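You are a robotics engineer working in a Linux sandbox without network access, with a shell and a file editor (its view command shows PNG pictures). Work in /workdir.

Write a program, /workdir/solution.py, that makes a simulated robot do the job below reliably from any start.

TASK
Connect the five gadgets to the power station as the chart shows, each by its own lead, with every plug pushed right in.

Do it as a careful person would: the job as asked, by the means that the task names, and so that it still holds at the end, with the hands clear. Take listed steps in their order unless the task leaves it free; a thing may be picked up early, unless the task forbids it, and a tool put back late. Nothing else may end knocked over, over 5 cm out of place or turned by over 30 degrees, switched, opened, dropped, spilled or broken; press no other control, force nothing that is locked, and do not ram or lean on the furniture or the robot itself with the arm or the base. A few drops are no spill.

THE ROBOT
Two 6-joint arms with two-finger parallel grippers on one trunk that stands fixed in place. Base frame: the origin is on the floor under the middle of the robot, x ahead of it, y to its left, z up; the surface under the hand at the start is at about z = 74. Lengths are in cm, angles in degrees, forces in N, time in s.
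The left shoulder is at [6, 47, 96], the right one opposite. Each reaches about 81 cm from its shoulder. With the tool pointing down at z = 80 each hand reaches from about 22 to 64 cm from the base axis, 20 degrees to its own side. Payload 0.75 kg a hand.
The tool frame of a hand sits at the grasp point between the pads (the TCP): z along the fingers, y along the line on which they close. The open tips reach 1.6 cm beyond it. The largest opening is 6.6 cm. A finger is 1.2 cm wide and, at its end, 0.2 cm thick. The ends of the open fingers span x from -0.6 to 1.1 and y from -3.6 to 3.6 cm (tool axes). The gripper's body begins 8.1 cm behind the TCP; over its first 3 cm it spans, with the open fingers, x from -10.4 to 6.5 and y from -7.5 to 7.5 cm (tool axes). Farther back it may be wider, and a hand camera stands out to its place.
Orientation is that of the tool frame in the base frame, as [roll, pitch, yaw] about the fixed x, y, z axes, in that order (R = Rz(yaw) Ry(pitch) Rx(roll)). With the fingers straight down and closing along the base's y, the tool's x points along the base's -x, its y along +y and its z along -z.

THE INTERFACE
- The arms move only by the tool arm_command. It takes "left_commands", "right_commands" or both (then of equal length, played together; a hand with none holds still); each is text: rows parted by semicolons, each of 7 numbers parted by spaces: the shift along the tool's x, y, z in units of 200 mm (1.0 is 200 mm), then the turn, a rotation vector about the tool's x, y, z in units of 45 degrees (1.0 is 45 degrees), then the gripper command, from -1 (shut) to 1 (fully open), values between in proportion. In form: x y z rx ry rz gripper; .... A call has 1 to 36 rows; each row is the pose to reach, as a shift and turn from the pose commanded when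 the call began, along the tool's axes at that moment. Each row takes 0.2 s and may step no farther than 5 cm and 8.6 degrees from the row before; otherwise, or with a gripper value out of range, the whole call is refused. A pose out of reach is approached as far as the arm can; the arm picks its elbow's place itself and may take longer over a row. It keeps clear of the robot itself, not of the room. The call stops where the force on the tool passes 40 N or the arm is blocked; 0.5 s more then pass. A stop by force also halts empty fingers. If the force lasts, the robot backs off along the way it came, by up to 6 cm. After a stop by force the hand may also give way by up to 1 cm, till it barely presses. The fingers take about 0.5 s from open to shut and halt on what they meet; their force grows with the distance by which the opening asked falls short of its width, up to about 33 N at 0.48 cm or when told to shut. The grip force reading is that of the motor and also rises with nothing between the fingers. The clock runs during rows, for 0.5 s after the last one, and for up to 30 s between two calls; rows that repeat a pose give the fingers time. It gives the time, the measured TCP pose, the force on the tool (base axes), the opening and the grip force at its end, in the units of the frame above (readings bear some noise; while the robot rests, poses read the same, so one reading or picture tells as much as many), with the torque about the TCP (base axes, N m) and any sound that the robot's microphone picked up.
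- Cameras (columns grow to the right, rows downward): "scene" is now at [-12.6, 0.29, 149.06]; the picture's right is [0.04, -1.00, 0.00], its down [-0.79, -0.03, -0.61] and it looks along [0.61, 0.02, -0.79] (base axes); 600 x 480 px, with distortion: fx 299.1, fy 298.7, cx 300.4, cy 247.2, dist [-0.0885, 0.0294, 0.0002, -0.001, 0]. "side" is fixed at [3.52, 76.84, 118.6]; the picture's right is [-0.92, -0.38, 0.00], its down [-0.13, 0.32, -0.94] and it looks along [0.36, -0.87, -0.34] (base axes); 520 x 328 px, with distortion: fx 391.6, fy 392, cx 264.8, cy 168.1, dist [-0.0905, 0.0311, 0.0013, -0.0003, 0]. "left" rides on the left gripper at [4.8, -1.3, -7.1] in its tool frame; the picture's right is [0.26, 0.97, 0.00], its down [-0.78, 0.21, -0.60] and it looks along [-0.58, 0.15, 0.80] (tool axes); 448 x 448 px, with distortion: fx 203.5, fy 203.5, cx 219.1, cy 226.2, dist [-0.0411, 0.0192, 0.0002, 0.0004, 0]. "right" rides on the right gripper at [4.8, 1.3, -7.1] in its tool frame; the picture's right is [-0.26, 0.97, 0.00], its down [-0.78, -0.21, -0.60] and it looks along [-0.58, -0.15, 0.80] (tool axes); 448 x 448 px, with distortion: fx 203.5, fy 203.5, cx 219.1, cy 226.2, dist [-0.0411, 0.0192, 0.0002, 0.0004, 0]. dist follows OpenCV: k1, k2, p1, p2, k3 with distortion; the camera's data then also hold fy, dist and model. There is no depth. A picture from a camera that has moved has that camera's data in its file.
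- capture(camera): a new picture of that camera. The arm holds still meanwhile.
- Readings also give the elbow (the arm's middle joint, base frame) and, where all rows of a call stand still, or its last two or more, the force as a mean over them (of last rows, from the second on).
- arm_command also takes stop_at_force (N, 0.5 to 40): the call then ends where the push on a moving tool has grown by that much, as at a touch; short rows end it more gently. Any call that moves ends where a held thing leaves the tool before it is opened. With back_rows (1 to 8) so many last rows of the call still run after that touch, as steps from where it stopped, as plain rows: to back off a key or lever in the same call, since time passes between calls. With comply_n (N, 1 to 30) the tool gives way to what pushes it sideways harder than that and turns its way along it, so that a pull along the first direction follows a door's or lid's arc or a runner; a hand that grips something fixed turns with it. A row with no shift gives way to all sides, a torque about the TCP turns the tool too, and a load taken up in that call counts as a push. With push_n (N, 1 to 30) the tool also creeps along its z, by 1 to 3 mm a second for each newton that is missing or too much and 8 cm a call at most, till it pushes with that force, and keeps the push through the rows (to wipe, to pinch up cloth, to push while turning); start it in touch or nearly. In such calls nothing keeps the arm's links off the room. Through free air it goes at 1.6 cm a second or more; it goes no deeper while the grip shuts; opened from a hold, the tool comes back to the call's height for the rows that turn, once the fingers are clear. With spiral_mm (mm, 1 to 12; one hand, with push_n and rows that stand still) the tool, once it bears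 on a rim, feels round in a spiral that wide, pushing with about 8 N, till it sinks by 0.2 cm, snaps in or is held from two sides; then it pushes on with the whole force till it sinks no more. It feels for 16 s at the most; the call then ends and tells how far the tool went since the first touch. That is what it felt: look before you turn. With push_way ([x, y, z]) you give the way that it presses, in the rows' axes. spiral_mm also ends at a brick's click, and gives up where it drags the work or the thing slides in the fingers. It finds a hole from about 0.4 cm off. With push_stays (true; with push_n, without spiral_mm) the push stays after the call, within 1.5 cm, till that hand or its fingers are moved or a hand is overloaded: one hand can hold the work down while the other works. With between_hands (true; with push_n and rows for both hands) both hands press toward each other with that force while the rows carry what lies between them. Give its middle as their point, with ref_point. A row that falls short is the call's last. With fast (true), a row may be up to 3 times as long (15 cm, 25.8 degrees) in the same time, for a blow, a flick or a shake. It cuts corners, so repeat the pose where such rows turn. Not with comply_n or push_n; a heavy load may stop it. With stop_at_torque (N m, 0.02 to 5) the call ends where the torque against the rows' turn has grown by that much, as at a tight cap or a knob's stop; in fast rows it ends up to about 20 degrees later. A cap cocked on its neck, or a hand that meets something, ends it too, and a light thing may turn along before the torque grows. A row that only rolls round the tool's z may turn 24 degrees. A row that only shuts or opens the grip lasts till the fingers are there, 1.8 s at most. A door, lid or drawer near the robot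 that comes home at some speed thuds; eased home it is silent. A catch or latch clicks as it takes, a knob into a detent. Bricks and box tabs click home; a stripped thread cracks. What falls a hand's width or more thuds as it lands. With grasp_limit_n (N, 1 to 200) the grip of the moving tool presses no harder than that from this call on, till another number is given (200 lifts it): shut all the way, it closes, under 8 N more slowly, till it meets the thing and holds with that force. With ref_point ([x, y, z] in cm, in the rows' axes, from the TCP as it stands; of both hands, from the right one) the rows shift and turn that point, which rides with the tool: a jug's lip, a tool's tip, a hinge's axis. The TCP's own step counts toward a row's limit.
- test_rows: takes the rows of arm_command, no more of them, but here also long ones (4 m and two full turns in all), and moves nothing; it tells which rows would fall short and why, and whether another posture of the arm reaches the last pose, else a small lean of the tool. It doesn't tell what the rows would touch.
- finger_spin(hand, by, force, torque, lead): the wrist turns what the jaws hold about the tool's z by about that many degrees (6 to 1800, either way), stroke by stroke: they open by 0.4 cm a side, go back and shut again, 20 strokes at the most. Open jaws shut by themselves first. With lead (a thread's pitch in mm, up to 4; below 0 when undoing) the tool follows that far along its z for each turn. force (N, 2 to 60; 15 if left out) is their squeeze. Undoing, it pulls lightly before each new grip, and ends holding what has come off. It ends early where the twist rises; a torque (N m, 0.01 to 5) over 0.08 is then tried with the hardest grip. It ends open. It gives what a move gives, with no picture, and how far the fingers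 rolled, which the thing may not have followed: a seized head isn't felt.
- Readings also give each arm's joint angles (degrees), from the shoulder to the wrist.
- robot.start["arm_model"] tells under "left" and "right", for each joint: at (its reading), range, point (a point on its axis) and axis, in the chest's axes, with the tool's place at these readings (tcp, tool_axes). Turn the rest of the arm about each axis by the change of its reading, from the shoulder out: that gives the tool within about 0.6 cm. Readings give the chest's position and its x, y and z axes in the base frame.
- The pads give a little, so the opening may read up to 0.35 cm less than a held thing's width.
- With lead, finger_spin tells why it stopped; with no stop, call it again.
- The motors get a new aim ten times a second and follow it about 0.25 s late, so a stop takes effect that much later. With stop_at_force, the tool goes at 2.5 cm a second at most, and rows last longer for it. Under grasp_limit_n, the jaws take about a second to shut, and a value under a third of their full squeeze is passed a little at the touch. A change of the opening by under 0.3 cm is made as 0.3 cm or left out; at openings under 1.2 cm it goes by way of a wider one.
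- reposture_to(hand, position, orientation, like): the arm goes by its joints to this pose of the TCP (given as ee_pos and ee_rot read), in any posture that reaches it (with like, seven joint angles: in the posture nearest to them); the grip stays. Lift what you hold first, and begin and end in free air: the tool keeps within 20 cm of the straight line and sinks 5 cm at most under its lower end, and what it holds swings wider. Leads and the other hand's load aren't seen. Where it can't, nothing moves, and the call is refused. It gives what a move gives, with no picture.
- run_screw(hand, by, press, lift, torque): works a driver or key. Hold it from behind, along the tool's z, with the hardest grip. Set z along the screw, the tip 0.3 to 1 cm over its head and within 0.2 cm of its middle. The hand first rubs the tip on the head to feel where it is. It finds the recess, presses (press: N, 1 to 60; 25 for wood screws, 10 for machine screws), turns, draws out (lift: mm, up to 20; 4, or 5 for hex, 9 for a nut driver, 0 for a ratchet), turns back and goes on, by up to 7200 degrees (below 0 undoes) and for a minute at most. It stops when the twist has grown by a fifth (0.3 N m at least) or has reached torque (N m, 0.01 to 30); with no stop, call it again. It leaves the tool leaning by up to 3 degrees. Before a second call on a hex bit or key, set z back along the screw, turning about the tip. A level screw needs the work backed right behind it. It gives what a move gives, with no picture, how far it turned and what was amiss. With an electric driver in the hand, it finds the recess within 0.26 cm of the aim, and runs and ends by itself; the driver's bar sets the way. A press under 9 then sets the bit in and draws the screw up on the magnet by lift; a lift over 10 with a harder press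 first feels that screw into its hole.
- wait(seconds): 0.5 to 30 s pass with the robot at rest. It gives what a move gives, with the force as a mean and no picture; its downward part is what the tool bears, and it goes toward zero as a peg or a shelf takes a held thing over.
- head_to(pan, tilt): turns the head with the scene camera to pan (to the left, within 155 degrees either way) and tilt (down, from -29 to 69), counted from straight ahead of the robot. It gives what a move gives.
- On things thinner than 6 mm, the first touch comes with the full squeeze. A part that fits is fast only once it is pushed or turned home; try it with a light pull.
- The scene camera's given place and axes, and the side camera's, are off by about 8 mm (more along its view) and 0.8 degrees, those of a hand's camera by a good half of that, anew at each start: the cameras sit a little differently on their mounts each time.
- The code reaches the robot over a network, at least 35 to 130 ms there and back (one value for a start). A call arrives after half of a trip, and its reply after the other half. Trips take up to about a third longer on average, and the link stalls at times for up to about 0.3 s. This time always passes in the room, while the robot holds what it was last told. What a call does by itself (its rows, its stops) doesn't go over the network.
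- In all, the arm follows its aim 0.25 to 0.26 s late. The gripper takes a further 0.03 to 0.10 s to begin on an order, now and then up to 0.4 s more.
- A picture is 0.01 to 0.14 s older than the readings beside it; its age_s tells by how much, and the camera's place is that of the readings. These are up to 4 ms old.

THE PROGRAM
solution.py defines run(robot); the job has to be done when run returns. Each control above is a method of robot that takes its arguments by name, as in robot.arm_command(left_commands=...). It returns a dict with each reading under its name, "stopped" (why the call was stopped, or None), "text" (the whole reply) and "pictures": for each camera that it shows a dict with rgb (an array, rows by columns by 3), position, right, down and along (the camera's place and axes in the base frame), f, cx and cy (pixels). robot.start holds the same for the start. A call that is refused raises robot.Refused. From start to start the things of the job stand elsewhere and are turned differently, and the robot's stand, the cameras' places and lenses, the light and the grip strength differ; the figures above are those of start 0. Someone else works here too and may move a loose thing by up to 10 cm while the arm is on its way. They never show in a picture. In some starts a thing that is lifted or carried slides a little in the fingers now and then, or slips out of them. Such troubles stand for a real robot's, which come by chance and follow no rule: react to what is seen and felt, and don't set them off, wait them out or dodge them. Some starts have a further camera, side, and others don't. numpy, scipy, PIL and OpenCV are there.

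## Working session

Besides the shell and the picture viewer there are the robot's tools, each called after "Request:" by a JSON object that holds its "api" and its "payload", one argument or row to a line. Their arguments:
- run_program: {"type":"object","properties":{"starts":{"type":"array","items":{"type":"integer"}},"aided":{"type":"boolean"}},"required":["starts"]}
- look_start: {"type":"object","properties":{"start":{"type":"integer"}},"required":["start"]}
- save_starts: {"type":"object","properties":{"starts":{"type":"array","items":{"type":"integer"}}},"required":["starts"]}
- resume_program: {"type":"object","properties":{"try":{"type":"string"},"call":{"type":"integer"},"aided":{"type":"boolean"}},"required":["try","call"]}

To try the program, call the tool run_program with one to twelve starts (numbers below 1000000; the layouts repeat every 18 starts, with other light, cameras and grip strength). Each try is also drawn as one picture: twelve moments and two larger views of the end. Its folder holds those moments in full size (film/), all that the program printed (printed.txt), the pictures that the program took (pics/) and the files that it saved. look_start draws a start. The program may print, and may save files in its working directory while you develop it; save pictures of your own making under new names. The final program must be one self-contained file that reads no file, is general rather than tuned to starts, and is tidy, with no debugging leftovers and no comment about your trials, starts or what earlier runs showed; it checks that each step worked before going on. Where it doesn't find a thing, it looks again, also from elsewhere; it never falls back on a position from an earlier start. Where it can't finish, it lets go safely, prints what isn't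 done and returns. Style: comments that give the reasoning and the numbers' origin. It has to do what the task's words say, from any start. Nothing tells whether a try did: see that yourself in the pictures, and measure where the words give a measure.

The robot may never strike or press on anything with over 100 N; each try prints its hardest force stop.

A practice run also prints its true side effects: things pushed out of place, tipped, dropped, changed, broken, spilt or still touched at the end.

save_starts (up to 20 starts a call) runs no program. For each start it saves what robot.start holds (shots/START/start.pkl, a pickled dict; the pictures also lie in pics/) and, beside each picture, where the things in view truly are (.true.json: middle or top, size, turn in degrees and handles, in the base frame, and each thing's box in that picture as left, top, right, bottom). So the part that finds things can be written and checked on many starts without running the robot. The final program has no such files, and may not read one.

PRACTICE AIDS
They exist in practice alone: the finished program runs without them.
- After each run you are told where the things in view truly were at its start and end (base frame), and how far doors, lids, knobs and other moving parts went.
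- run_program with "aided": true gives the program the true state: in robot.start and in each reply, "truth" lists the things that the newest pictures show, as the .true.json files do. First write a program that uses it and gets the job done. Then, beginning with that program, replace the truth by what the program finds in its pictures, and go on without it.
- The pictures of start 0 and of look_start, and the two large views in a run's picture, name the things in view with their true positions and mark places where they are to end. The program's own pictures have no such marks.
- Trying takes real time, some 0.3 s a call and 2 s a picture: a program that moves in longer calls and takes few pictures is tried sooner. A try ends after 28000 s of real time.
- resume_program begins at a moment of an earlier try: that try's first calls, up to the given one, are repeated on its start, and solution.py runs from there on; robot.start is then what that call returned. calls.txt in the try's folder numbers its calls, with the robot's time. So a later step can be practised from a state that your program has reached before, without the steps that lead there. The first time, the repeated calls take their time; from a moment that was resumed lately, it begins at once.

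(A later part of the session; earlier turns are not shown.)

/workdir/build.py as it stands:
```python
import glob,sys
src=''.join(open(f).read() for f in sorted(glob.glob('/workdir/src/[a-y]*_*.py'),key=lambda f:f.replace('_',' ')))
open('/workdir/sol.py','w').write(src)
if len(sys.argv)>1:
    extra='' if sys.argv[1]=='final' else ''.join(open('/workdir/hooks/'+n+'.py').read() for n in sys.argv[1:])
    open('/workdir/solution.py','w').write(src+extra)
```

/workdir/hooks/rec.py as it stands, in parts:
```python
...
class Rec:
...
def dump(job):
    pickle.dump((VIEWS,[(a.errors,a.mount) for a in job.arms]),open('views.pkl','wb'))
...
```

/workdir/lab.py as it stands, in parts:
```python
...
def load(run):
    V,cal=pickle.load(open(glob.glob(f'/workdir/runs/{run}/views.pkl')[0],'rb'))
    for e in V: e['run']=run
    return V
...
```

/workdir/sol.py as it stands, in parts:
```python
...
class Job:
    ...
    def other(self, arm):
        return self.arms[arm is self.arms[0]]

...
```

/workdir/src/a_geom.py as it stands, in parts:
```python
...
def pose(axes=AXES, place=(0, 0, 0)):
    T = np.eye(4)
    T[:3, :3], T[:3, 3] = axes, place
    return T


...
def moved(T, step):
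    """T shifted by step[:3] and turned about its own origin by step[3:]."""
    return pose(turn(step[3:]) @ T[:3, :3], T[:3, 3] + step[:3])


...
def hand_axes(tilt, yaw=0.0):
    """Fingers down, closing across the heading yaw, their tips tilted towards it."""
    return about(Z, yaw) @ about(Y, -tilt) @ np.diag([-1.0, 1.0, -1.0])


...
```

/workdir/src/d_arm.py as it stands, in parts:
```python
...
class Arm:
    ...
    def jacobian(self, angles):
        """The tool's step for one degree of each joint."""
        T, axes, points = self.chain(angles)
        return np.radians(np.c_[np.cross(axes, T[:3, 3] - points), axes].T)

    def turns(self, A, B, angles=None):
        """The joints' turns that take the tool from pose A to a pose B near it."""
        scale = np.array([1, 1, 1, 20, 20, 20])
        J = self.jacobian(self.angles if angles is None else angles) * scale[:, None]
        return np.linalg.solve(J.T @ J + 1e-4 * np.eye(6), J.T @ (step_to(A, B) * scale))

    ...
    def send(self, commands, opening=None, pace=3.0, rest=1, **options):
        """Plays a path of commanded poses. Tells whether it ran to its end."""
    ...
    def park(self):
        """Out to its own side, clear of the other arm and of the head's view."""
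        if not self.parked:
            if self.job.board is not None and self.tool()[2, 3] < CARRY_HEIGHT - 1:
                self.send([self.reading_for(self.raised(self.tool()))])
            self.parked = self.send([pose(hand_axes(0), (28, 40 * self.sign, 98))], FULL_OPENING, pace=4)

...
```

Request:
{"api": "run_program", "payload": {
  "starts": [0,1,12,5,6,7],
  "aided": true
}}

```text
start 0: the program ran to its end; ended at 1081 s after 811 calls; force stops 2, the hardest at 40 N; side effects: none; picture: runs/024_start0/film.png
truly, at the start (base frame, cm): red charging lead middle [27.2, -15.5, 75.1]; red wide plug middle [38.6, -12.6, 75.3], turned -90.0 degrees; red small plug middle [38.6, -18.4, 75.5], turned -90.0 degrees; yellow charging lead middle [27.2, 25.0, 75.1]; yellow wide plug middle [38.6, 27.9, 75.3], turned -90.0 degrees; yellow small plug middle [38.5, 22.1, 75.3], turned -90.0 degrees; black charging lead middle [27.2, 11.5, 75.1]; black wide plug middle [38.6, 14.4, 75.3], turned -90.0 degrees; black small plug middle [38.6, 8.6, 75.5], turned -90.0 degrees; white charging lead middle [27.2, -29.0, 75.1]; white wide plug middle [38.6, -26.1, 75.3], turned -90.0 degrees; white small plug middle [38.5, -31.9, 75.3], turned -90.0 degrees; purple charging lead middle [27.2, -2.0, 75.1]; purple wide plug middle [38.6, 0.9, 75.3], turned -90.0 degrees; purple small plug middle [38.5, -4.9, 75.3], turned -90.0 degrees; charging board middle [37.7, -2.0, 76.0], turned -90.0 degrees
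truly, at the end (base frame, cm): red charging lead middle [37.5, -4.5, 75.9]; red wide plug middle [44.5, 8.5, 78.1], turned -90.0 degrees; red small plug middle [49.5, -14.9, 77.1], turned -91.0 degrees; yellow charging lead middle [40.1, 17.3, 76.4]; yellow wide plug middle [44.5, 4.7, 78.1], turned -90.0 degrees; yellow small plug middle [49.9, 28.6, 77.1], turned -88.0 degrees; black charging lead middle [37.4, -12.5, 76.1]; black wide plug middle [44.5, 0.8, 78.1], turned -88.0 degrees; black small plug middle [48.9, -24.4, 77.1], turned -91.0 degrees; white charging lead middle [40.0, 8.6, 76.9]; white wide plug middle [44.5, -2.8, 78.1], turned -93.0 degrees; white small plug middle [50.9, 18.0, 77.1], turned -89.0 degrees; purple charging lead middle [36.1, -20.6, 76.2]; purple wide plug middle [44.5, -6.8, 78.1], turned -87.0 degrees; purple small plug middle [45.4, -34.0, 77.1], turned -90.0 degrees; battery pack middle [51.9, -34.0, 76.9], turned -90.0 degrees
Setback: the fan is not where it was.
ps~ pw~ rs rs rw~ rw bs~ bw bs yw ys ww ws~ ws pw ps
real 864 sim 1080.8 calls 811 home 10

start 1: the program ran to its end; ended at 1650 s after 1137 calls; force stops 15, the hardest at 40 N; side effects: none; picture: runs/024_start1/film.png
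truly, at the start (base frame, cm): red charging lead middle [33.8, -9.2, 75.1]; red wide plug middle [45.2, -6.4, 75.3], turned -90.0 degrees; red small plug middle [45.2, -12.2, 75.5], turned -90.0 degrees; yellow charging lead middle [34.0, 31.3, 75.1]; yellow wide plug middle [45.4, 34.1, 75.3], turned -90.0 degrees; yellow small plug middle [45.3, 28.3, 75.3], turned -90.0 degrees; black charging lead middle [33.9, 17.8, 75.1]; black wide plug middle [45.4, 20.6, 75.3], turned -90.0 degrees; black small plug middle [45.4, 14.8, 75.5], turned -90.0 degrees; white charging lead middle [33.7, -22.7, 75.1]; white wide plug middle [45.1, -19.9, 75.3], turned -90.0 degrees; white small plug middle [45.0, -25.7, 75.3], turned -90.0 degrees; purple charging lead middle [33.9, 4.3, 75.1]; purple wide plug middle [45.3, 7.1, 75.3], turned -90.0 degrees; purple small plug middle [45.1, 1.3, 75.3], turned -90.0 degrees; charging board middle [44.4, 4.2, 76.0], turned -90.0 degrees
truly, at the end (base frame, cm): red charging lead middle [42.6, -5.4, 76.1]; red wide plug middle [45.7, -9.9, 75.7], turned -151.0 degrees; red small plug middle [56.1, -8.9, 77.1], turned -91.0 degrees; yellow charging lead middle [46.8, 23.8, 76.3]; yellow wide plug middle [51.2, 11.0, 78.1], turned -95.0 degrees; yellow small plug middle [56.7, 34.6, 77.1], turned -90.0 degrees; black charging lead middle [40.8, -0.4, 76.4]; black wide plug middle [51.2, 7.1, 78.1], turned -90.0 degrees; black small plug middle [42.0, -5.1, 75.9], turned -169.0 degrees; white charging lead middle [47.5, 15.6, 77.5]; white wide plug middle [51.2, 3.3, 78.1], turned -91.0 degrees; white small plug middle [57.7, 24.1, 77.1], turned -90.0 degrees; purple charging lead middle [43.1, -13.1, 75.9]; purple wide plug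 middle [51.2, -0.5, 78.1], turned -90.0 degrees; purple small plug middle [51.9, -27.9, 77.1], turned -90.0 degrees; travel speaker middle [60.9, 34.6, 78.6], turned -90.0 degrees
  [340] heard: pop
[348] housing moved station [7.27 2.42]
Setback: the red wide plug is not to be seen.
Setback: the red wide plug is not to be seen.
Setback: the red wide plug slid in the fingers.
Setback: the red wide plug no longer lies as it did.
Setback: the red wide plug no longer lies as it did.
Setback: the red wide plug no longer lies as it did.
Setback: the yellow wide plug slid in the fingers.
[609] housing moved station [7.83 2.78]
Setback: the white wide plug slid in the fingers.
Setback: the fingers closed to 0.00 cm on the white small plug.
Setback: the black small plug is not to be seen.
Setback: the black small plug is not to be seen.
Setback: the black small plug is not to be seen.
Setback: the black small plug is not to be seen.
Setback: the black small plug is not to be seen.
Setback: the black small plug is not to be seen.
ps~ pw rs rw~ rw bw bs~ rw rw rw rw yw yw ys ww~ ww ww ws~ ws ws ps
real 1189 sim 1650.5 calls 1137 home 8

start 12: the program ran to its end; ended at 1267 s after 891 calls; force stops 8, the hardest at 40 N; side effects: none; picture: runs/024_start12/film.png
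truly, at the start (base frame, cm): red charging lead middle [33.8, -21.1, 75.1]; red wide plug middle [45.2, -18.0, 75.3], turned -89.0 degrees; red small plug middle [45.3, -23.8, 75.5], turned -89.0 degrees; yellow charging lead middle [33.0, 19.3, 75.1]; yellow wide plug middle [44.3, 22.5, 75.3], turned -89.0 degrees; yellow small plug middle [44.3, 16.7, 75.3], turned -89.0 degrees; black charging lead middle [33.3, 5.9, 75.1]; black wide plug middle [44.6, 9.0, 75.3], turned -89.0 degrees; black small plug middle [44.7, 3.2, 75.5], turned -89.0 degrees; white charging lead middle [34.1, -34.6, 75.1]; white wide plug middle [45.4, -31.5, 75.3], turned -89.0 degrees; white small plug middle [45.4, -37.3, 75.3], turned -89.0 degrees; purple charging lead middle [33.5, -7.6, 75.1]; purple wide plug middle [44.9, -4.5, 75.3], turned -89.0 degrees; purple small plug middle [44.9, -10.3, 75.3], turned -89.0 degrees; charging board middle [44.0, -7.4, 76.0], turned -89.0 degrees
truly, at the end (base frame, cm): red charging lead middle [43.9, -10.0, 76.2]; red wide plug middle [50.7, 3.2, 78.1], turned -89.0 degrees; red small plug middle [56.1, -20.1, 77.1], turned -90.0 degrees; yellow charging lead middle [46.3, 12.4, 76.8]; yellow wide plug middle [50.7, -0.5, 78.1], turned -92.0 degrees; yellow small plug middle [55.6, 23.3, 77.1], turned -88.0 degrees; black charging lead middle [44.0, -18.0, 76.4]; black wide plug middle [50.8, -4.4, 78.1], turned -88.0 degrees; black small plug middle [55.7, -29.6, 77.1], turned -90.0 degrees; white charging lead middle [46.8, 5.1, 77.6]; white wide plug middle [50.9, -8.1, 78.1], turned -91.0 degrees; white small plug middle [56.8, 12.8, 77.1], turned -88.0 degrees; purple charging lead middle [43.0, -25.6, 75.9]; purple wide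 plug middle [51.0, -12.0, 78.1], turned -88.0 degrees; purple small plug middle [52.4, -39.3, 77.1], turned -89.0 degrees; battery pack middle [58.9, -39.1, 76.9], turned -89.0 degrees
Setback: the fingers closed to 0.00 cm on the purple wide plug.
Setback: the fingers closed to 0.00 cm on the purple wide plug.
Setback: the white wide plug slid in the fingers.
Setback: the fingers closed to 1.36 cm on the white small plug.
ps~ pw pw pw rs rw~ rw bw~ bs~ bw bs yw~ ys yw ww ww ws~ ws ws ps
real 973 sim 1266.5 calls 891 home 10

start 5: the program ran to its end; ended at 1392 s after 988 calls; force stops 4, the hardest at 40 N; side effects: none; picture: runs/024_start5/film.png
truly, at the start (base frame, cm): red charging lead middle [33.4, -18.8, 75.1]; red wide plug middle [44.8, -16.1, 75.3], turned -91.0 degrees; red small plug middle [44.8, -21.9, 75.5], turned -91.0 degrees; yellow charging lead middle [33.9, 21.7, 75.1]; yellow wide plug middle [45.3, 24.4, 75.3], turned -91.0 degrees; yellow small plug middle [45.1, 18.6, 75.3], turned -91.0 degrees; black charging lead middle [33.7, 8.2, 75.1]; black wide plug middle [45.2, 10.9, 75.3], turned -91.0 degrees; black small plug middle [45.1, 5.1, 75.5], turned -91.0 degrees; white charging lead middle [33.2, -32.3, 75.1]; white wide plug middle [44.6, -29.6, 75.3], turned -91.0 degrees; white small plug middle [44.4, -35.4, 75.3], turned -91.0 degrees; purple charging lead middle [33.5, -5.3, 75.1]; purple wide plug middle [45.0, -2.6, 75.3], turned -91.0 degrees; purple small plug middle [44.8, -8.4, 75.3], turned -91.0 degrees; charging board middle [44.1, -5.5, 76.0], turned -91.0 degrees
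truly, at the end (base frame, cm): red charging lead middle [43.6, -8.3, 76.2]; red wide plug middle [50.8, 4.9, 78.0], turned -86.0 degrees; red small plug middle [55.5, -18.7, 77.1], turned -91.0 degrees; yellow charging lead middle [47.5, 13.6, 76.2]; yellow wide plug middle [50.9, 1.2, 78.1], turned -91.0 degrees; yellow small plug middle [56.6, 24.9, 77.1], turned -89.0 degrees; black charging lead middle [43.5, -16.1, 76.3]; black wide plug middle [50.8, -2.7, 78.1], turned -87.0 degrees; black small plug middle [55.0, -28.1, 77.1], turned -92.0 degrees; white charging lead middle [47.5, 7.2, 77.4]; white wide plug middle [50.7, -6.3, 78.1], turned -96.0 degrees; white small plug middle [57.3, 14.4, 77.1], turned -89.0 degrees; purple charging lead middle [43.0, -23.4, 75.9]; purple wide plug middle [50.8, -10.2, 78.1], turned -90.0 degrees; purple small plug middle [51.3, -37.6, 77.1], turned -91.0 degrees; battery pack middle [57.7, -37.6, 76.9], turned -91.0 degrees
Setback: the fingers closed to 0.00 cm on the black small plug.
Setback: the fingers closed to 0.00 cm on the black wide plug.
Setback: the fingers closed to 0.00 cm on the black wide plug.
ps~ pw rs rw~ rw~ rw bw~ bs~ bs~ bw bw bw bs yw ys ww ws~ ws ps~ ps~ ps
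real 1056 sim 1391.8 calls 988 home 10

start 6: the program ran to its end; ended at 1373 s after 1013 calls; force stops 16, the hardest at 40 N; side effects: none; picture: runs/024_start6/film.png
truly, at the start (base frame, cm): red charging lead middle [32.4, -10.1, 75.1]; red wide plug middle [43.9, -7.3, 75.3], turned -91.0 degrees; red small plug middle [43.9, -13.1, 75.5], turned -91.0 degrees; yellow charging lead middle [32.9, 30.4, 75.1]; yellow wide plug middle [44.3, 33.2, 75.3], turned -91.0 degrees; yellow small plug middle [44.1, 27.4, 75.3], turned -91.0 degrees; black charging lead middle [32.7, 16.9, 75.1]; black wide plug middle [44.2, 19.7, 75.3], turned -91.0 degrees; black small plug middle [44.1, 13.9, 75.5], turned -91.0 degrees; white charging lead middle [32.3, -23.6, 75.1]; white wide plug middle [43.8, -20.8, 75.3], turned -91.0 degrees; white small plug middle [43.6, -26.6, 75.3], turned -91.0 degrees; purple charging lead middle [32.6, 3.4, 75.1]; purple wide plug middle [44.0, 6.2, 75.3], turned -91.0 degrees; purple small plug middle [43.8, 0.4, 75.3], turned -91.0 degrees; charging board middle [43.1, 3.3, 76.0], turned -91.0 degrees
truly, at the end (base frame, cm): red charging lead middle [43.0, 0.6, 76.2]; red wide plug middle [50.0, 13.6, 78.1], turned -87.0 degrees; red small plug middle [54.8, -9.9, 77.1], turned -91.0 degrees; yellow charging lead middle [45.8, 22.6, 76.3]; yellow wide plug middle [50.0, 10.0, 78.1], turned -92.0 degrees; yellow small plug middle [55.6, 33.6, 77.1], turned -89.0 degrees; black charging lead middle [48.2, -8.0, 76.8]; black wide plug middle [49.9, 5.9, 78.1], turned -85.0 degrees; black small plug middle [54.1, -19.3, 77.1], turned -92.0 degrees; white charging lead middle [40.7, -6.9, 76.0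]; white wide plug middle [50.0, 2.3, 78.1], turned -90.0 degrees; white small plug middle [35.7, -15.1, 75.7], turned 137.0 degrees; purple charging lead middle [41.6, -14.7, 75.9]; purple wide plug middle [49.9, -1.5, 78.0], turned -90.0 degrees; purple small plug middle [50.5, -28.9, 77.1], turned -91.0 degrees; battery pack middle [56.9, -28.9, 76.9], turned -90.0 degrees
[134] result purple wide plug stuck
Setback: the fingers closed to 1.21 cm on the black small plug.
[528] result yellow wide plug stuck
[533] result yellow wide plug stuck
Setback: the yellow wide plug did not go into its socket.
Setback: the white wide plug slid in the fingers.
Setback: the white wide plug slid in the fingers.
Setback: the white small plug stood on its edge.
Setback: the white small plug is out of reach.
Setback: the white small plug is out of reach.
Setback: the white small plug is out of reach.
Setback: the white small plug is out of reach.
Setback: the white small plug is out of reach.
ps~ pw rs rw~ rw bw bs~ bs~ bs yw yw ys ww~ ww ww ww ws~ ws~ ps~ ps
real 1114 sim 1373.0 calls 1013 home 9

start 7: the program ran to its end; ended at 1750 s after 1173 calls; force stops 3, the hardest at 40 N; side effects: none; picture: runs/024_start7/film.png
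truly, at the start (base frame, cm): red charging lead middle [27.9, -9.9, 75.1]; red wide plug middle [39.3, -7.0, 75.3], turned -90.0 degrees; red small plug middle [39.3, -12.8, 75.5], turned -90.0 degrees; yellow charging lead middle [28.2, 30.6, 75.1]; yellow wide plug middle [39.6, 33.5, 75.3], turned -90.0 degrees; yellow small plug middle [39.4, 27.7, 75.3], turned -90.0 degrees; black charging lead middle [28.1, 17.1, 75.1]; black wide plug middle [39.5, 20.0, 75.3], turned -90.0 degrees; black small plug middle [39.5, 14.2, 75.5], turned -90.0 degrees; white charging lead middle [27.8, -23.4, 75.1]; white wide plug middle [39.2, -20.5, 75.3], turned -90.0 degrees; white small plug middle [39.1, -26.3, 75.3], turned -90.0 degrees; purple charging lead middle [28.0, 3.6, 75.1]; purple wide plug middle [39.4, 6.5, 75.3], turned -90.0 degrees; purple small plug middle [39.2, 0.7, 75.3], turned -90.0 degrees; power station middle [51.9, 6.5, 79.1], turned -90.0 degrees
truly, at the end (base frame, cm): red charging lead middle [41.3, -19.1, 77.4]; red wide plug middle [42.0, -18.5, 76.5], turned -105.0 degrees; red small plug middle [50.2, -9.5, 77.1], turned -90.0 degrees; yellow charging lead middle [40.7, 22.8, 76.2]; yellow wide plug middle [45.3, 10.5, 78.1], turned -95.0 degrees; yellow small plug middle [50.8, 33.7, 77.1], turned -80.0 degrees; black charging lead middle [41.0, -17.0, 76.8]; black wide plug middle [38.9, -1.9, 75.5], turned -33.0 degrees; black small plug middle [49.4, -19.4, 77.2], turned 96.0 degrees; white charging lead middle [41.2, 15.7, 78.0]; white wide plug middle [45.3, 2.7, 78.1], turned -88.0 degrees; white small plug middle [51.8, 23.5, 77.1], turned -90.0 degrees; purple charging lead middle [37.0, -15.0, 75.9]; purple wide plug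 middle [45.3, -1.1, 78.1], turned -90.0 degrees; purple small plug middle [46.0, -28.6, 77.1], turned -90.0 degrees; travel speaker middle [55.1, 34.0, 78.6], turned -90.0 degrees
Setback: the fingers closed to 1.22 cm on the black small plug.
  [446] heard: pop
Setback: the board is not where it was.
Setback: the board is not where it was.
Setback: the board is not where it was.
Setback: the board is not where it was.
Setback: the board is not where it was.
Setback: the board is not where it was.
Setback: the board is not where it was.
Setback: the board is not where it was.
Setback: the board is not where it was.
Setback: the board is not where it was.
Setback: the board is not where it was.
Setback: the red wide plug stood on its edge.
Setback: the fingers closed to 1.77 cm on the red wide plug.
Setback: the fingers closed to 1.73 cm on the red wide plug.
Setback: the fingers closed to 1.70 cm on the red wide plug.
Setback: the fingers closed to 1.77 cm on the red wide plug.
Setback: the fingers closed to 1.77 cm on the red wide plug.
Setback: the fingers closed to 0.00 cm on the white small plug.
Setback: the fingers closed to 0.00 cm on the white small plug.
Setback: the fingers closed to 0.07 cm on the white small plug.
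  [1171] heard: pop
ps~ pw rs rw~ rw bw bs~ bs~ rw~ rw~ rw~ rw~ rw~ rw~ yw ys ww ws~ ws~ ws ws ws ws bs ps
real 1387 sim 1750.3 calls 1173 home 9
```

```bash
cd /workdir; cat py; cat tmp/sh.py | head -40; grep -h " grip " runs/024_start*/log.txt | awk '{printf "%s %s %s %s %s | ", $3,$4,$5,$6,$7; if (NR%5==0) print ""}'; echo; grep -n -B14 "closed to 0.00" runs/024_start12/log.txt | cut -c1-170 | head -36
```

```text
#!/bin/sh
PYTHONPATH=$PYTHONPATH:/workdir exec python3 "$@"
# show kept views between two call numbers, cropped round the plug
from lab import *
run,a,b=sys.argv[1],int(sys.argv[2]),int(sys.argv[3]); r=int(sys.argv[4]) if len(sys.argv)>4 else 80
tags=sys.argv[5].split(',') if len(sys.argv)>5 else None
ims=[]
for e in load(run):
    if a<=e['n']<=b and e['tag'] not in('survey','chart') and (not tags or e['tag'] in tags):
        v=view(e); T=v.tool@e['held'] if 'held' in e else e['ppose']
        if T is None: T=v.tool@at(0,0,6)
        pts=v.pixels(apply(T,plug_edges(e['kind'],e['plug'].split()[0],apply(inv(T),v.camera[:3,3]))[:,:3]))
        c=np.clip(v.pixels(T[:3,3]),-50,500)
        ims.append(crop(v,c,r,320/(2*r),pts,label=f"{e['n']} {e['tag']}"))
mont(ims[:16],'tmp/b.png',4,1,rot=False)
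0.43 -0.21 -0.21 1.26 1.19 | 0.54 -0.27 -0.27 1.68 1.57 | 0.26 -0.09 -0.1 1.19 1.08 | 0.39 -0.08 -0.08 1.19 1.08 | 0.53 -0.2 -0.2 1.68 1.57 | 
0.31 -0.16 -0.16 1.68 1.57 | 0.31 -0.06 -0.06 1.15 1.08 | 0.33 -0.1 -0.1 1.68 1.57 | 0.32 -0.22 -0.23 1.19 1.08 | 0.33 -0.09 -0.09 1.68 1.57 | 
0.35 -0.12 -0.12 1.29 1.19 | 0.36 -0.0 -0.0 1.68 1.57 | 0.16 -0.01 -0.01 1.26 1.19 | 0.11 -0.12 -0.12 1.29 1.19 | 0.23 -0.12 -0.13 1.68 1.57 | 
0.22 -0.0 0.0 1.29 1.19 | -0.09 -0.09 -0.07 1.29 1.18 | 0.43 -0.05 -0.04 1.66 1.59 | 0.45 -0.0 -0.0 1.18 1.07 | 0.09 -0.13 -0.13 1.66 1.59 | 
0.55 -0.06 -0.06 1.66 1.59 | 0.07 -0.03 -0.03 1.66 1.59 | 0.24 0.07 0.06 1.44 1.15 | -0.08 -0.1 -0.1 1.66 1.59 | 0.19 0.0 0.0 1.66 1.59 | 
0.22 0.01 0.01 1.66 1.59 | 0.33 0.03 0.02 1.29 1.18 | 0.18 0.05 0.05 1.66 1.59 | 0.32 0.0 0.0 1.66 1.59 | 0.6 0.0 0.01 1.66 1.59 | 
0.4 0.1 0.1 1.29 1.18 | 0.6 0.72 0.72 0.0 0.0 | 0.68 -0.07 -0.06 1.29 1.18 | 0.52 -0.06 -0.06 1.26 1.18 | 0.4 -0.15 -0.15 1.24 1.2 | 
0.68 0.59 0.6 0.0 0.0 | 0.62 0.58 0.61 1.32 0.0 | -0.16 -0.25 -0.25 1.68 1.6 | 0.23 0.01 0.01 1.2 1.08 | 0.48 -0.13 -0.13 1.68 1.6 | 
0.49 -0.06 -0.07 1.68 1.6 | 0.41 -0.16 -0.17 1.68 1.6 | -0.11 -0.3 -0.3 1.16 1.08 | -0.17 -0.24 -0.24 1.68 1.6 | 0.1 0.07 0.07 1.16 1.08 | 
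0.07 -0.17 -0.17 1.68 1.6 | 0.41 -0.13 -0.13 1.24 1.2 | 0.33 -0.07 -0.07 1.68 1.6 | 0.21 0.07 0.08 1.68 1.6 | 0.34 0.06 0.06 1.68 1.6 | 
0.27 0.12 0.11 1.28 1.2 | 0.08 -0.01 -0.0 1.48 1.36 | 0.47 -0.0 0.01 1.36 1.2 | 0.35 0.16 0.15 1.28 1.2 | -0.11 -0.22 -0.22 1.29 1.19 | 
-0.23 -0.33 -0.34 1.68 1.57 | 0.29 0.11 0.1 1.12 1.08 | 0.46 -0.21 -0.21 1.68 1.61 | 0.17 -0.05 -0.05 1.68 1.57 | 0.17 -0.04 -0.04 1.68 1.57 | 
0.47 -0.07 -0.08 1.68 1.57 | 0.9 0.38 -0.45 0.0 0.0 | 0.51 -0.02 -0.02 1.12 1.08 | 0.51 0.45 0.45 0.0 0.0 | 0.52 0.41 0.41 0.0 0.0 | 
-0.16 -0.4 -0.4 1.68 1.57 | 0.26 0.08 0.08 1.19 1.08 | 0.43 -0.02 0.01 1.68 1.57 | 0.37 -0.06 -0.06 1.26 1.19 | 0.27 0.09 0.09 1.68 1.57 | 
0.38 0.12 0.12 1.29 1.19 | 0.47 0.05 0.05 1.5 1.19 | -0.02 -0.02 -0.03 1.26 1.19 | 0.47 -0.01 -0.01 1.44 1.19 | 0.45 -0.13 -0.13 1.33 1.19 | 
0.51 -0.17 -0.17 1.28 1.19 | 0.42 -0.11 -0.12 1.67 1.61 | 0.12 0.11 0.11 1.19 1.1 | 0.62 -0.06 -0.06 1.67 1.58 | 0.53 -0.15 -0.16 1.67 1.61 | 
0.41 -0.06 -0.07 1.67 1.61 | 0.17 0.01 -0.03 1.45 1.21 | -0.08 -0.12 -0.11 1.17 1.1 | 0.57 -0.01 -0.01 1.23 1.1 | 0.27 -0.04 -0.04 1.67 1.61 | 
0.36 -0.02 -0.03 1.67 1.61 | 0.51 -0.05 -0.04 1.28 1.19 | 0.16 0.19 0.19 1.67 1.61 | -0.09 -0.15 -0.16 1.67 1.58 | 0.39 -0.13 -0.12 1.67 1.61 | 
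0.02 -0.12 -0.13 1.69 1.61 | 0.19 0.23 0.22 1.69 1.21 | -0.13 -0.12 -0.12 0.84 0.75 | 0.59 -0.18 -0.18 1.28 1.21 | 0.39 0.02 0.01 1.28 1.19 | 
0.61 -0.22 -0.22 1.27 1.2 | 0.44 -0.13 -0.13 1.68 1.59 | 0.42 -0.03 -0.04 1.17 1.08 | 0.51 -0.16 -0.15 1.68 1.59 | -0.16 -0.18 -0.18 1.73 1.59 | 
0.02 -0.16 -0.15 1.68 1.59 | 0.55 0.05 0.05 1.36 1.22 | 0.16 -0.13 -0.13 1.4 1.13 | -0.01 -0.12 -0.12 0.87 0.87 | 0.12 -0.06 -0.06 1.89 1.77 | 
0.08 -0.03 -0.02 1.82 1.73 | 0.45 0.05 0.05 1.86 1.7 | 0.16 -0.01 -0.01 1.86 1.77 | -0.01 -0.06 -0.05 1.89 1.77 | 0.29 -0.13 -0.14 1.68 1.59 | 
0.25 -0.12 -0.13 1.27 1.17 | 0.27 0.05 0.04 1.68 1.59 | 0.36 0.11 0.11 1.29 1.2 | -0.14 -0.21 -0.21 1.29 1.2 | 0.7 0.61 0.61 0.0 0.0 | 
0.72 0.61 0.61 0.0 0.0 | 0.61 0.62 0.62 0.07 0.07 | 0.36 -0.2 -0.2 1.27 1.17 | 0.02 -0.02 -0.03 1.17 1.08 | 0.32 0.01 0.01 1.29 1.2 | 

50-[76] socket 127 140 [ 0.04  0.08 -0.14  0.06  0.08 -0.2 ] [0.02 0.01 0.03]
51-[78] nudge [ 0.19  0.19  0.26  0.36 -0.37 -0.19] [ 0.06 -1.   -0.11  0.22 -0.3  -0.  ]
52-[79] nudge [-0.27 -0.28 -0.29 -0.68  0.44  0.21] [ 0.06 -0.95  0.49  0.02 -0.06 -0.1 ]
53-[80] floor [-2.5   0.01] -0.22 -0.08
54-[83] board 139 150 [-0.   -0.07 -0.04 -0.11  0.2   0.  ]
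55-[83] patch [('wide', 0.91), ('flat', 0.64), ('wide', 0.43), ('flat', 0.38)] [0.23 2.84 0.49] -10.13
56-[83] spot err [-0.02  0.04  0.09] -1 90 [74.9, 75.8]
57-[83] cords purple wide plug 0 3.68
58-[85] nudge [ 0.04  0.1   0.1  -0.14  0.29  0.06] [ 0.06 -0.99 -0.4   0.44  0.28 -0.28]
59-[86] low 49 62 [-0.07  0.02 -0.   -0.38  0.98  0.22] err [-0.02  0.04  0.09] -1 90 [74.9, 75.8]
60-[87] nudge [-0.1  -0.44 -0.24 -0.39  0.02 -0.16] [ 0.06 -1.35  0.94  0.05 -0.9   0.11]
61-[88] nudge [ 0.13  0.32  0.38  0.08 -0.06 -0.22] [ 0.2  -1.12 -0.42  0.2   0.13  0.1 ]
62-[89] nudge [-0.16 -0.4  -0.43 -0.12  0.39 -0.02] [-0.04 -1.26  0.85  0.2  -0.66  0.01]
63-[92] grip 0.68 0.59 0.6 0.0 0.0
64:[92] Setback the fingers closed to 0.00 cm on the purple wide plug
--
80-[103] nudge [-0.07  0.04  0.1   0.17 -0.07  0.07] [-0.02 -1.15  0.76  0.18 -0.41  0.01]
81-[104] nudge [ 0.2   0.29  0.21 -0.02 -0.07 -0.08] [-0.02 -0.79 -0.52  0.22  0.39  0.  ]
82-[105] floor [-2.5   0.01] -0.22 -0.1
83-[108] board 137 178 [-0.03 -0.07 -0.06 -0.3   0.07 -0.32]
84-[108] patch [('wide', 0.91), ('flat', 0.63), ('wide', 0.54), ('flat', 0.49)] [-0.09  2.16  0.49] -17.06
85-[108] spot err [-0.03 -0.04  0.09] 0 90 [74.9, 75.8]
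86-[108] cords purple wide plug 0 2.79
87-[110] nudge [ 0.14  0.07  0.19  0.28 -0.19  0.32] [ 0.01 -1.13 -0.52  0.22  0.11 -0.41]
88-[111] low 52 62 [-0.03 -0.    0.01 -1.34  1.08 -1.18] err [-0.03 -0.04  0.09] 0 90 [74.9, 75.8]
89-[112] nudge [-0.42 -0.46 -0.51 -0.67  0.87 -0.32] [ 0.01 -1.13  0.58  0.55  0.22 -0.28]
90-[113] nudge [ 0.42  0.38  0.43  0.48 -0.54  0.14] [ 0.01 -0.96 -0.7   0.42  0.48 -0.51]
91-[114] nudge [-0.28 -0.41 -0.37 -0.34  0.34 -0.27] [ 0.   -1.15  0.6   0.42 -0.67 -0.13]
92-[115] STOP stopped in row 3 (right hand): the held thing left the tool; the commanded pose is now the
93-[117] grip 0.62 0.58 0.61 1.32 0.0
94:[117] Setback the fingers closed to 0.00 cm on the purple wide plug
```

```bash
cd /workdir; ls runs/024_start12; sed -n 86,92p runs/024_start12/calls.txt | cut -c1-250; cat hooks/fric.py; for r in runs/024_start* runs/022_start*; do echo -n "$r "; grep " nudge " $r/log.txt | python3 -c "
import sys,re,numpy as np
a=np.array([[float(x) for x in re.findall(r'-?\d+\.\d*',l.split('nudge')[1])][:6] for l in sys.stdin])
print(len(a),np.median(abs(a),0).round(2),np.percentile(abs(a),90,axis=0).round(2)) if len(a) else print()"; done
```

```text
calls.txt
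ck.pkl
film
film.png
log.txt
pics
printed.txt
solution.py
views.pkl
86 127.6 s capture
87 128.6 s arm_command
88 129.9 s arm_command
89 130.9 s arm_command
90 133.7 s arm_command
91 136.1 s arm_command
92 137.3 s arm_command

def run(robot):
    job=Job(Rec(robot)); job.board=np.eye(4); out=[]
    for arm in job.arms: arm.park()
    for arm,P,tilt in ((job.arms[0],(46,3,88),30),(job.arms[1],(50,-25,88),15),(job.arms[1],(30,-5,84),15)):
        job.other(arm).park()
        T=pose(hand_axes(tilt),P); arm.send([T],3,pace=4)
        for axis in range(3):
            for k,d in enumerate([1]*5+[-1]*10+[1]*5):
                arm.shift(by(*0.3*d*AXES[axis]))
                out.append((arm.side,P,axis,arm.command,arm.reading,arm.angles.copy(),arm.angles_for(arm.command),arm.angles_for(arm.reading),arm.force))
    o=robot.arm_command(right_commands=';'.join(f'0 0 0 0 0 {k*0.5} 1' for k in range(1,14))); print(o['text'][:700]); print(o['stopped'])
    print(robot.start['arm_model']['left']['range'])
    pickle.dump(out,open('fric.pkl','wb'))
runs/024_start0 257 [0.1  0.12 0.11 0.19 0.14 0.14] [0.29 0.34 0.39 0.56 0.39 0.39]
runs/024_start1 238 [0.09 0.08 0.1  0.16 0.16 0.15] [0.26 0.29 0.35 0.49 0.37 0.37]
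runs/024_start12 261 [0.12 0.11 0.1  0.17 0.2  0.16] [0.3  0.35 0.38 0.52 0.46 0.42]
runs/024_start5 347 [0.16 0.13 0.22 0.26 0.21 0.16] [0.39 0.38 0.48 0.64 0.57 0.42]
runs/024_start6 323 [0.15 0.16 0.26 0.29 0.24 0.16] [0.34 0.37 0.5  0.67 0.59 0.38]
runs/024_start7 376 [0.16 0.15 0.2  0.26 0.22 0.18] [0.34 0.37 0.46 0.66 0.49 0.4 ]
runs/022_start0 
runs/022_start1 
runs/022_start12 
```

```bash
cd /workdir; ls runs/023*; head -c 2500 runs/023*/printed.txt; ls tmp/*.py | tr '\n' ' '
```

```text
runs/023_start1:
calls.txt
film
film.png
fric.pkl
log.txt
pics
printed.txt
solution.py

runs/023_start12:
calls.txt
film
film.png
fric.pkl
log.txt
pics
printed.txt
solution.py
==> runs/023_start1/printed.txt <==
time: 187.9
left_ee_pos: [27.9, 39.92, 97.95]
left_ee_rot: [-179.4, 0.1, -180.0]
left_wrist_force: [0.9, -0.2, 0.0]
left_torque: [0.02, 0.01, 0.04]
left_finger_gap: 6.59
left_grip_force: 0.2
left_joint angles: [17.4, -22.5, 0.0, 128.1, 0.6, 74.1, 17.3]
left_elbow: [0.3, 48.83, 126.02]
right_ee_pos: [30.01, -5.35, 83.32]
right_ee_rot: [165.7, -1.2, 81.3]
right_wrist_force: [-2.8, -7.7, -4.7]
right_torque: [0.23, -0.11, 0.4]
right_finger_gap: 6.59
right_grip_force: 0.1
right_joint angles: [65.6, 31.3, 0.0, 90.7, -16.7, 54.1, 173.7]
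right_elbow: [14.51, -28.19, 118.61]
right hand out of reach, approached as far as the arm can: row 5 (row 5: joint 6 at its end (1 is at the shoulder); short by 0.
None
[[-175.0, 175.0], [-104.0, 70.0], [0.0, 0.0], [2.0, 178.0], [-175.0, 175.0], [-105.0, 126.0], [-175.0, 175.0]]

==> runs/023_start12/printed.txt <==
time: 199.0
left_ee_pos: [27.89, 39.93, 97.97]
left_ee_rot: [-179.2, 0.2, -180.0]
left_wrist_force: [-0.1, -0.3, 0.4]
left_torque: [0.01, 0.0, 0.04]
left_finger_gap: 6.6
left_grip_force: 0.0
left_joint angles: [17.3, -22.6, 0.0, 128.1, 0.8, 74.1, 17.0]
left_elbow: [0.21, 48.8, 126.0]
right_ee_pos: [30.09, -5.47, 83.02]
right_ee_rot: [165.6, -1.0, 80.1]
right_wrist_force: [-3.0, -6.8, -5.9]
right_torque: [0.34, -0.18, 0.18]
right_finger_gap: 6.6
right_grip_force: 0.1
right_joint angles: [65.5, 31.7, 0.0, 90.6, -16.9, 54.2, 174.9]
right_elbow: [14.59, -28.0, 118.4]
right hand out of reach, approached as far as the arm can: row 5 (row 5: joint 6 at its end (1 is at the shoulder); short by 0.2 c
None
[[-175.0, 175.0], [-104.0, 70.0], [0.0, 0.0], [2.0, 178.0], [-175.0, 175.0], [-105.0, 126.0], [-175.0, 175.0]]
tmp/card.py tmp/card2.py tmp/cm2.py tmp/cordmap.py tmp/d1.py tmp/d2.py tmp/d3.py tmp/errs.py tmp/evs.py tmp/k3.py tmp/mkpx.py tmp/mkres.py tmp/old.py tmp/pitch.py tmp/pushes.py tmp/sh.py tmp/simplan.py tmp/t.py tmp/t1.py tmp/tp.py tmp/z.py 
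```

```bash
cd /workdir; cat > tmp/t.py <<'E'
import pickle,numpy as np,cv2
ims=[]
for r in ('023_start1','023_start12'):
    out=pickle.load(open(f'runs/{r}/fric.pkl','rb'))
    for blk in range(3):
        o=out[blk*60:(blk+1)*60]
        c=np.array([x[6] for x in o]); q=np.array([x[7] for x in o])
        row=[]
        for j in (0,1,2,4):
            im=np.full((220,400,3),255,np.uint8)
            lo=min(c[:,j].min(),q[:,j].min()); hi=max(c[:,j].max(),q[:,j].max())
            for s,col in((c,(0,0,255)),(q,(255,0,0))):
                p=np.c_[np.arange(60)*6.5+5,210-(s[:,j]-lo)/(hi-lo)*190].astype(np.int32)
                cv2.polylines(im,[p],False,col,1)
                for x in p: cv2.circle(im,tuple(map(int,x)),2,col,-1)
            cv2.putText(im,f'{r} b{blk} j{j} rng {hi-lo:.1f}',(5,12),0,0.45,(0,0,0))
            row.append(im)
        ims.append(np.hstack(row))
cv2.imwrite('tmp/b.png',np.vstack(ims))
E
python3 tmp/t.py
```

```text
(no output)
```

View /workdir/tmp/b.png

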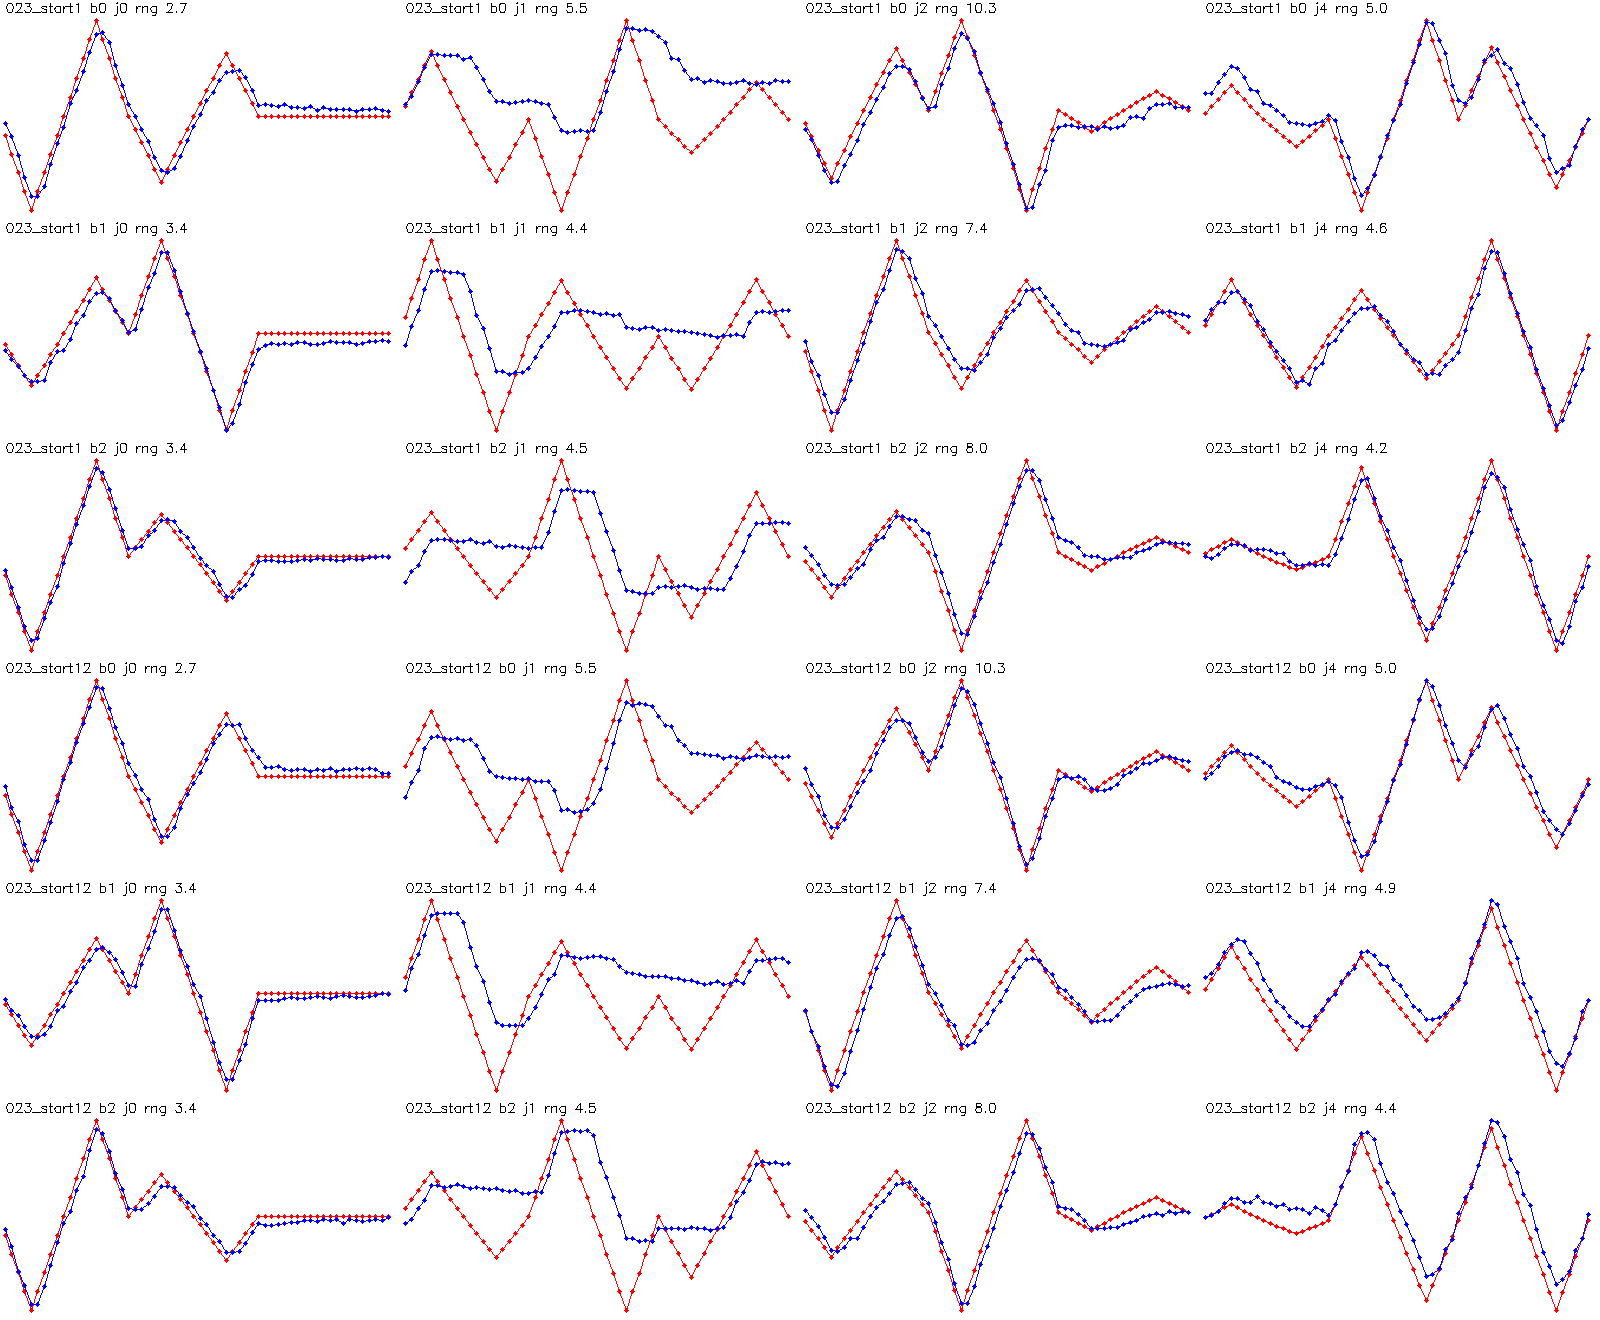

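```bash
cd /workdir; cat > hooks/fric.py <<'E'

def run(robot):
    job=Job(Rec(robot)); job.board=np.eye(4); out=[]; rng=np.random.default_rng(1)
    for arm in job.arms: arm.park()
    for arm,P,tilt in ((job.arms[0],(46,3,88),30),(job.arms[1],(50,-25,88),15),(job.arms[1],(33,-10,84),15)):
        job.other(arm).park()
        T=pose(hand_axes(tilt),P); arm.send([T],3,pace=4)
        J=arm.jacobian(arm.angles); e=np.zeros(6)
        for k in range(70):
            before=arm.reading; lag0=arm.turns(arm.reading,arm.command)
            e=rng.normal(size=6)*(0.4,1.2,0.8,0.4,0.6,0.5)
            if k%7==6: 
                arm.send([],rest=3)
            else: arm.send([moved(T,J@e)])
            out.append((arm.side,P,lag0,arm.turns(before,arm.command),arm.turns(before,arm.reading),arm.angles.copy(),arm.force,k%7==6))
    pickle.dump(out,open('fric.pkl','wb'))
E
python3 build.py rec fric
```

```text
(no output)
```

Request:
{"api": "run_program", "payload": {
  "starts": [5,6,0]
}}

```text
start 5: the program ran to its end; ended at 238 s after 216 calls; force stops 0; side effects: none; picture: runs/025_start5/film.png
truly, at the start (base frame, cm): red charging lead middle [33.4, -18.8, 75.1]; red wide plug middle [44.8, -16.1, 75.3], turned -91.0 degrees; red small plug middle [44.8, -21.9, 75.5], turned -91.0 degrees; yellow charging lead middle [33.9, 21.7, 75.1]; yellow wide plug middle [45.3, 24.4, 75.3], turned -91.0 degrees; yellow small plug middle [45.1, 18.6, 75.3], turned -91.0 degrees; black charging lead middle [33.7, 8.2, 75.1]; black wide plug middle [45.2, 10.9, 75.3], turned -91.0 degrees; black small plug middle [45.1, 5.1, 75.5], turned -91.0 degrees; white charging lead middle [33.2, -32.3, 75.1]; white wide plug middle [44.6, -29.6,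 75.3], turned -91.0 degrees; white small plug middle [44.4, -35.4, 75.3], turned -91.0 degrees; purple charging lead middle [33.5, -5.3, 75.1]; purple wide plug middle [45.0, -2.6, 75.3], turned -91.0 degrees; purple small plug middle [44.8, -8.4, 75.3], turned -91.0 degrees; charging board middle [44.1, -5.5, 76.0], turned -91.0 degrees
truly, at the end (base frame, cm): red charging lead middle [33.4, -18.8, 75.1]; red wide plug middle [44.8, -16.1, 75.3], turned -91.0 degrees; red small plug middle [44.8, -21.9, 75.5], turned -91.0 degrees; yellow charging lead middle [33.9, 21.7, 75.1]; yellow wide plug middle [45.3, 24.4, 75.3], turned -91.0 degrees; yellow small plug middle [45.1, 18.6, 75.3], turned -91.0 degrees; black charging lead middle [33.7, 8.2, 75.1]; black wide plug middle [45.2, 10.9, 75.3], turned -91.0 degrees; black small plug middle [45.1, 5.1, 75.5], turned -91.0 degrees; white charging lead middle [33.2, -32.3, 75.1]; white wide plug middle [44.6, -29.6, 75.3], turned -91.0 degrees; white small plug middle [44.4, -35.4, 75.3], turned -91.0 degrees; purple charging lead middle [33.5, -5.3, 75.1]; purple wide plug middle [45.0, -2.6, 75.3], turned -91.0 degrees; purple small plug middle [44.8, -8.4, 75.3], turned -91.0 degrees; charging board middle [44.1, -5.5, 76.0], turned -91.0 degrees

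start 6: the program ran to its end; ended at 225 s after 216 calls; force stops 0; side effects: none; picture: runs/025_start6/film.png
truly, at the start (base frame, cm): red charging lead middle [32.4, -10.1, 75.1]; red wide plug middle [43.9, -7.3, 75.3], turned -91.0 degrees; red small plug middle [43.9, -13.1, 75.5], turned -91.0 degrees; yellow charging lead middle [32.9, 30.4, 75.1]; yellow wide plug middle [44.3, 33.2, 75.3], turned -91.0 degrees; yellow small plug middle [44.1, 27.4, 75.3], turned -91.0 degrees; black charging lead middle [32.7, 16.9, 75.1]; black wide plug middle [44.2, 19.7, 75.3], turned -91.0 degrees; black small plug middle [44.1, 13.9, 75.5], turned -91.0 degrees; white charging lead middle [32.3, -23.6, 75.1]; white wide plug middle [43.8, -20.8, 75.3], turned -91.0 degrees; white small plug middle [43.6, -26.6, 75.3], turned -91.0 degrees; purple charging lead middle [32.6, 3.4, 75.1]; purple wide plug middle [44.0, 6.2, 75.3], turned -91.0 degrees; purple small plug middle [43.8, 0.4, 75.3], turned -91.0 degrees; charging board middle [43.1, 3.3, 76.0], turned -91.0 degrees
truly, at the end (base frame, cm): red charging lead middle [32.4, -10.1, 75.1]; red wide plug middle [43.9, -7.3, 75.3], turned -91.0 degrees; red small plug middle [43.9, -13.1, 75.5], turned -91.0 degrees; yellow charging lead middle [32.9, 30.4, 75.1]; yellow wide plug middle [44.3, 33.2, 75.3], turned -91.0 degrees; yellow small plug middle [44.1, 27.4, 75.3], turned -91.0 degrees; black charging lead middle [32.7, 16.9, 75.1]; black wide plug middle [44.2, 19.7, 75.3], turned -91.0 degrees; black small plug middle [44.1, 13.9, 75.5], turned -91.0 degrees; white charging lead middle [32.3, -23.6, 75.1]; white wide plug middle [43.8, -20.8, 75.3], turned -91.0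 degrees; white small plug middle [43.6, -26.6, 75.3], turned -91.0 degrees; purple charging lead middle [32.6, 3.4, 75.1]; purple wide plug middle [44.0, 6.2, 75.3], turned -91.0 degrees; purple small plug middle [43.8, 0.4, 75.3], turned -91.0 degrees; charging board middle [43.1, 3.3, 76.0], turned -91.0 degrees

start 0: the program ran to its end; ended at 231 s after 216 calls; force stops 0; side effects: none; picture: runs/025_start0/film.png
truly, at the start (base frame, cm): red charging lead middle [27.2, -15.5, 75.1]; red wide plug middle [38.6, -12.6, 75.3], turned -90.0 degrees; red small plug middle [38.6, -18.4, 75.5], turned -90.0 degrees; yellow charging lead middle [27.2, 25.0, 75.1]; yellow wide plug middle [38.6, 27.9, 75.3], turned -90.0 degrees; yellow small plug middle [38.5, 22.1, 75.3], turned -90.0 degrees; black charging lead middle [27.2, 11.5, 75.1]; black wide plug middle [38.6, 14.4, 75.3], turned -90.0 degrees; black small plug middle [38.6, 8.6, 75.5], turned -90.0 degrees; white charging lead middle [27.2, -29.0, 75.1]; white wide plug middle [38.6, -26.1, 75.3], turned -90.0 degrees; white small plug middle [38.5, -31.9, 75.3], turned -90.0 degrees; purple charging lead middle [27.2, -2.0, 75.1]; purple wide plug middle [38.6, 0.9, 75.3], turned -90.0 degrees; purple small plug middle [38.5, -4.9, 75.3], turned -90.0 degrees; charging board middle [37.7, -2.0, 76.0], turned -90.0 degrees
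truly, at the end (base frame, cm): red charging lead middle [27.2, -15.5, 75.1]; red wide plug middle [38.6, -12.6, 75.3], turned -90.0 degrees; red small plug middle [38.6, -18.4, 75.5], turned -90.0 degrees; yellow charging lead middle [27.2, 25.0, 75.1]; yellow wide plug middle [38.6, 27.9, 75.3], turned -90.0 degrees; yellow small plug middle [38.5, 22.1, 75.3], turned -90.0 degrees; black charging lead middle [27.2, 11.5, 75.1]; black wide plug middle [38.6, 14.4, 75.3], turned -90.0 degrees; black small plug middle [38.6, 8.6, 75.5], turned -90.0 degrees; white charging lead middle [27.2, -29.0, 75.1]; white wide plug middle [38.6, -26.1, 75.3], turned -90.0 degrees; white small plug middle [38.5, -31.9, 75.3], turned -90.0 degrees; purple charging lead middle [27.2, -2.0, 75.1]; purple wide plug middle [38.6, 0.9, 75.3], turned -90.0 degrees; purple small plug middle [38.5, -4.9, 75.3], turned -90.0 degrees; charging board middle [37.7, -2.0, 76.0], turned -90.0 degrees
```

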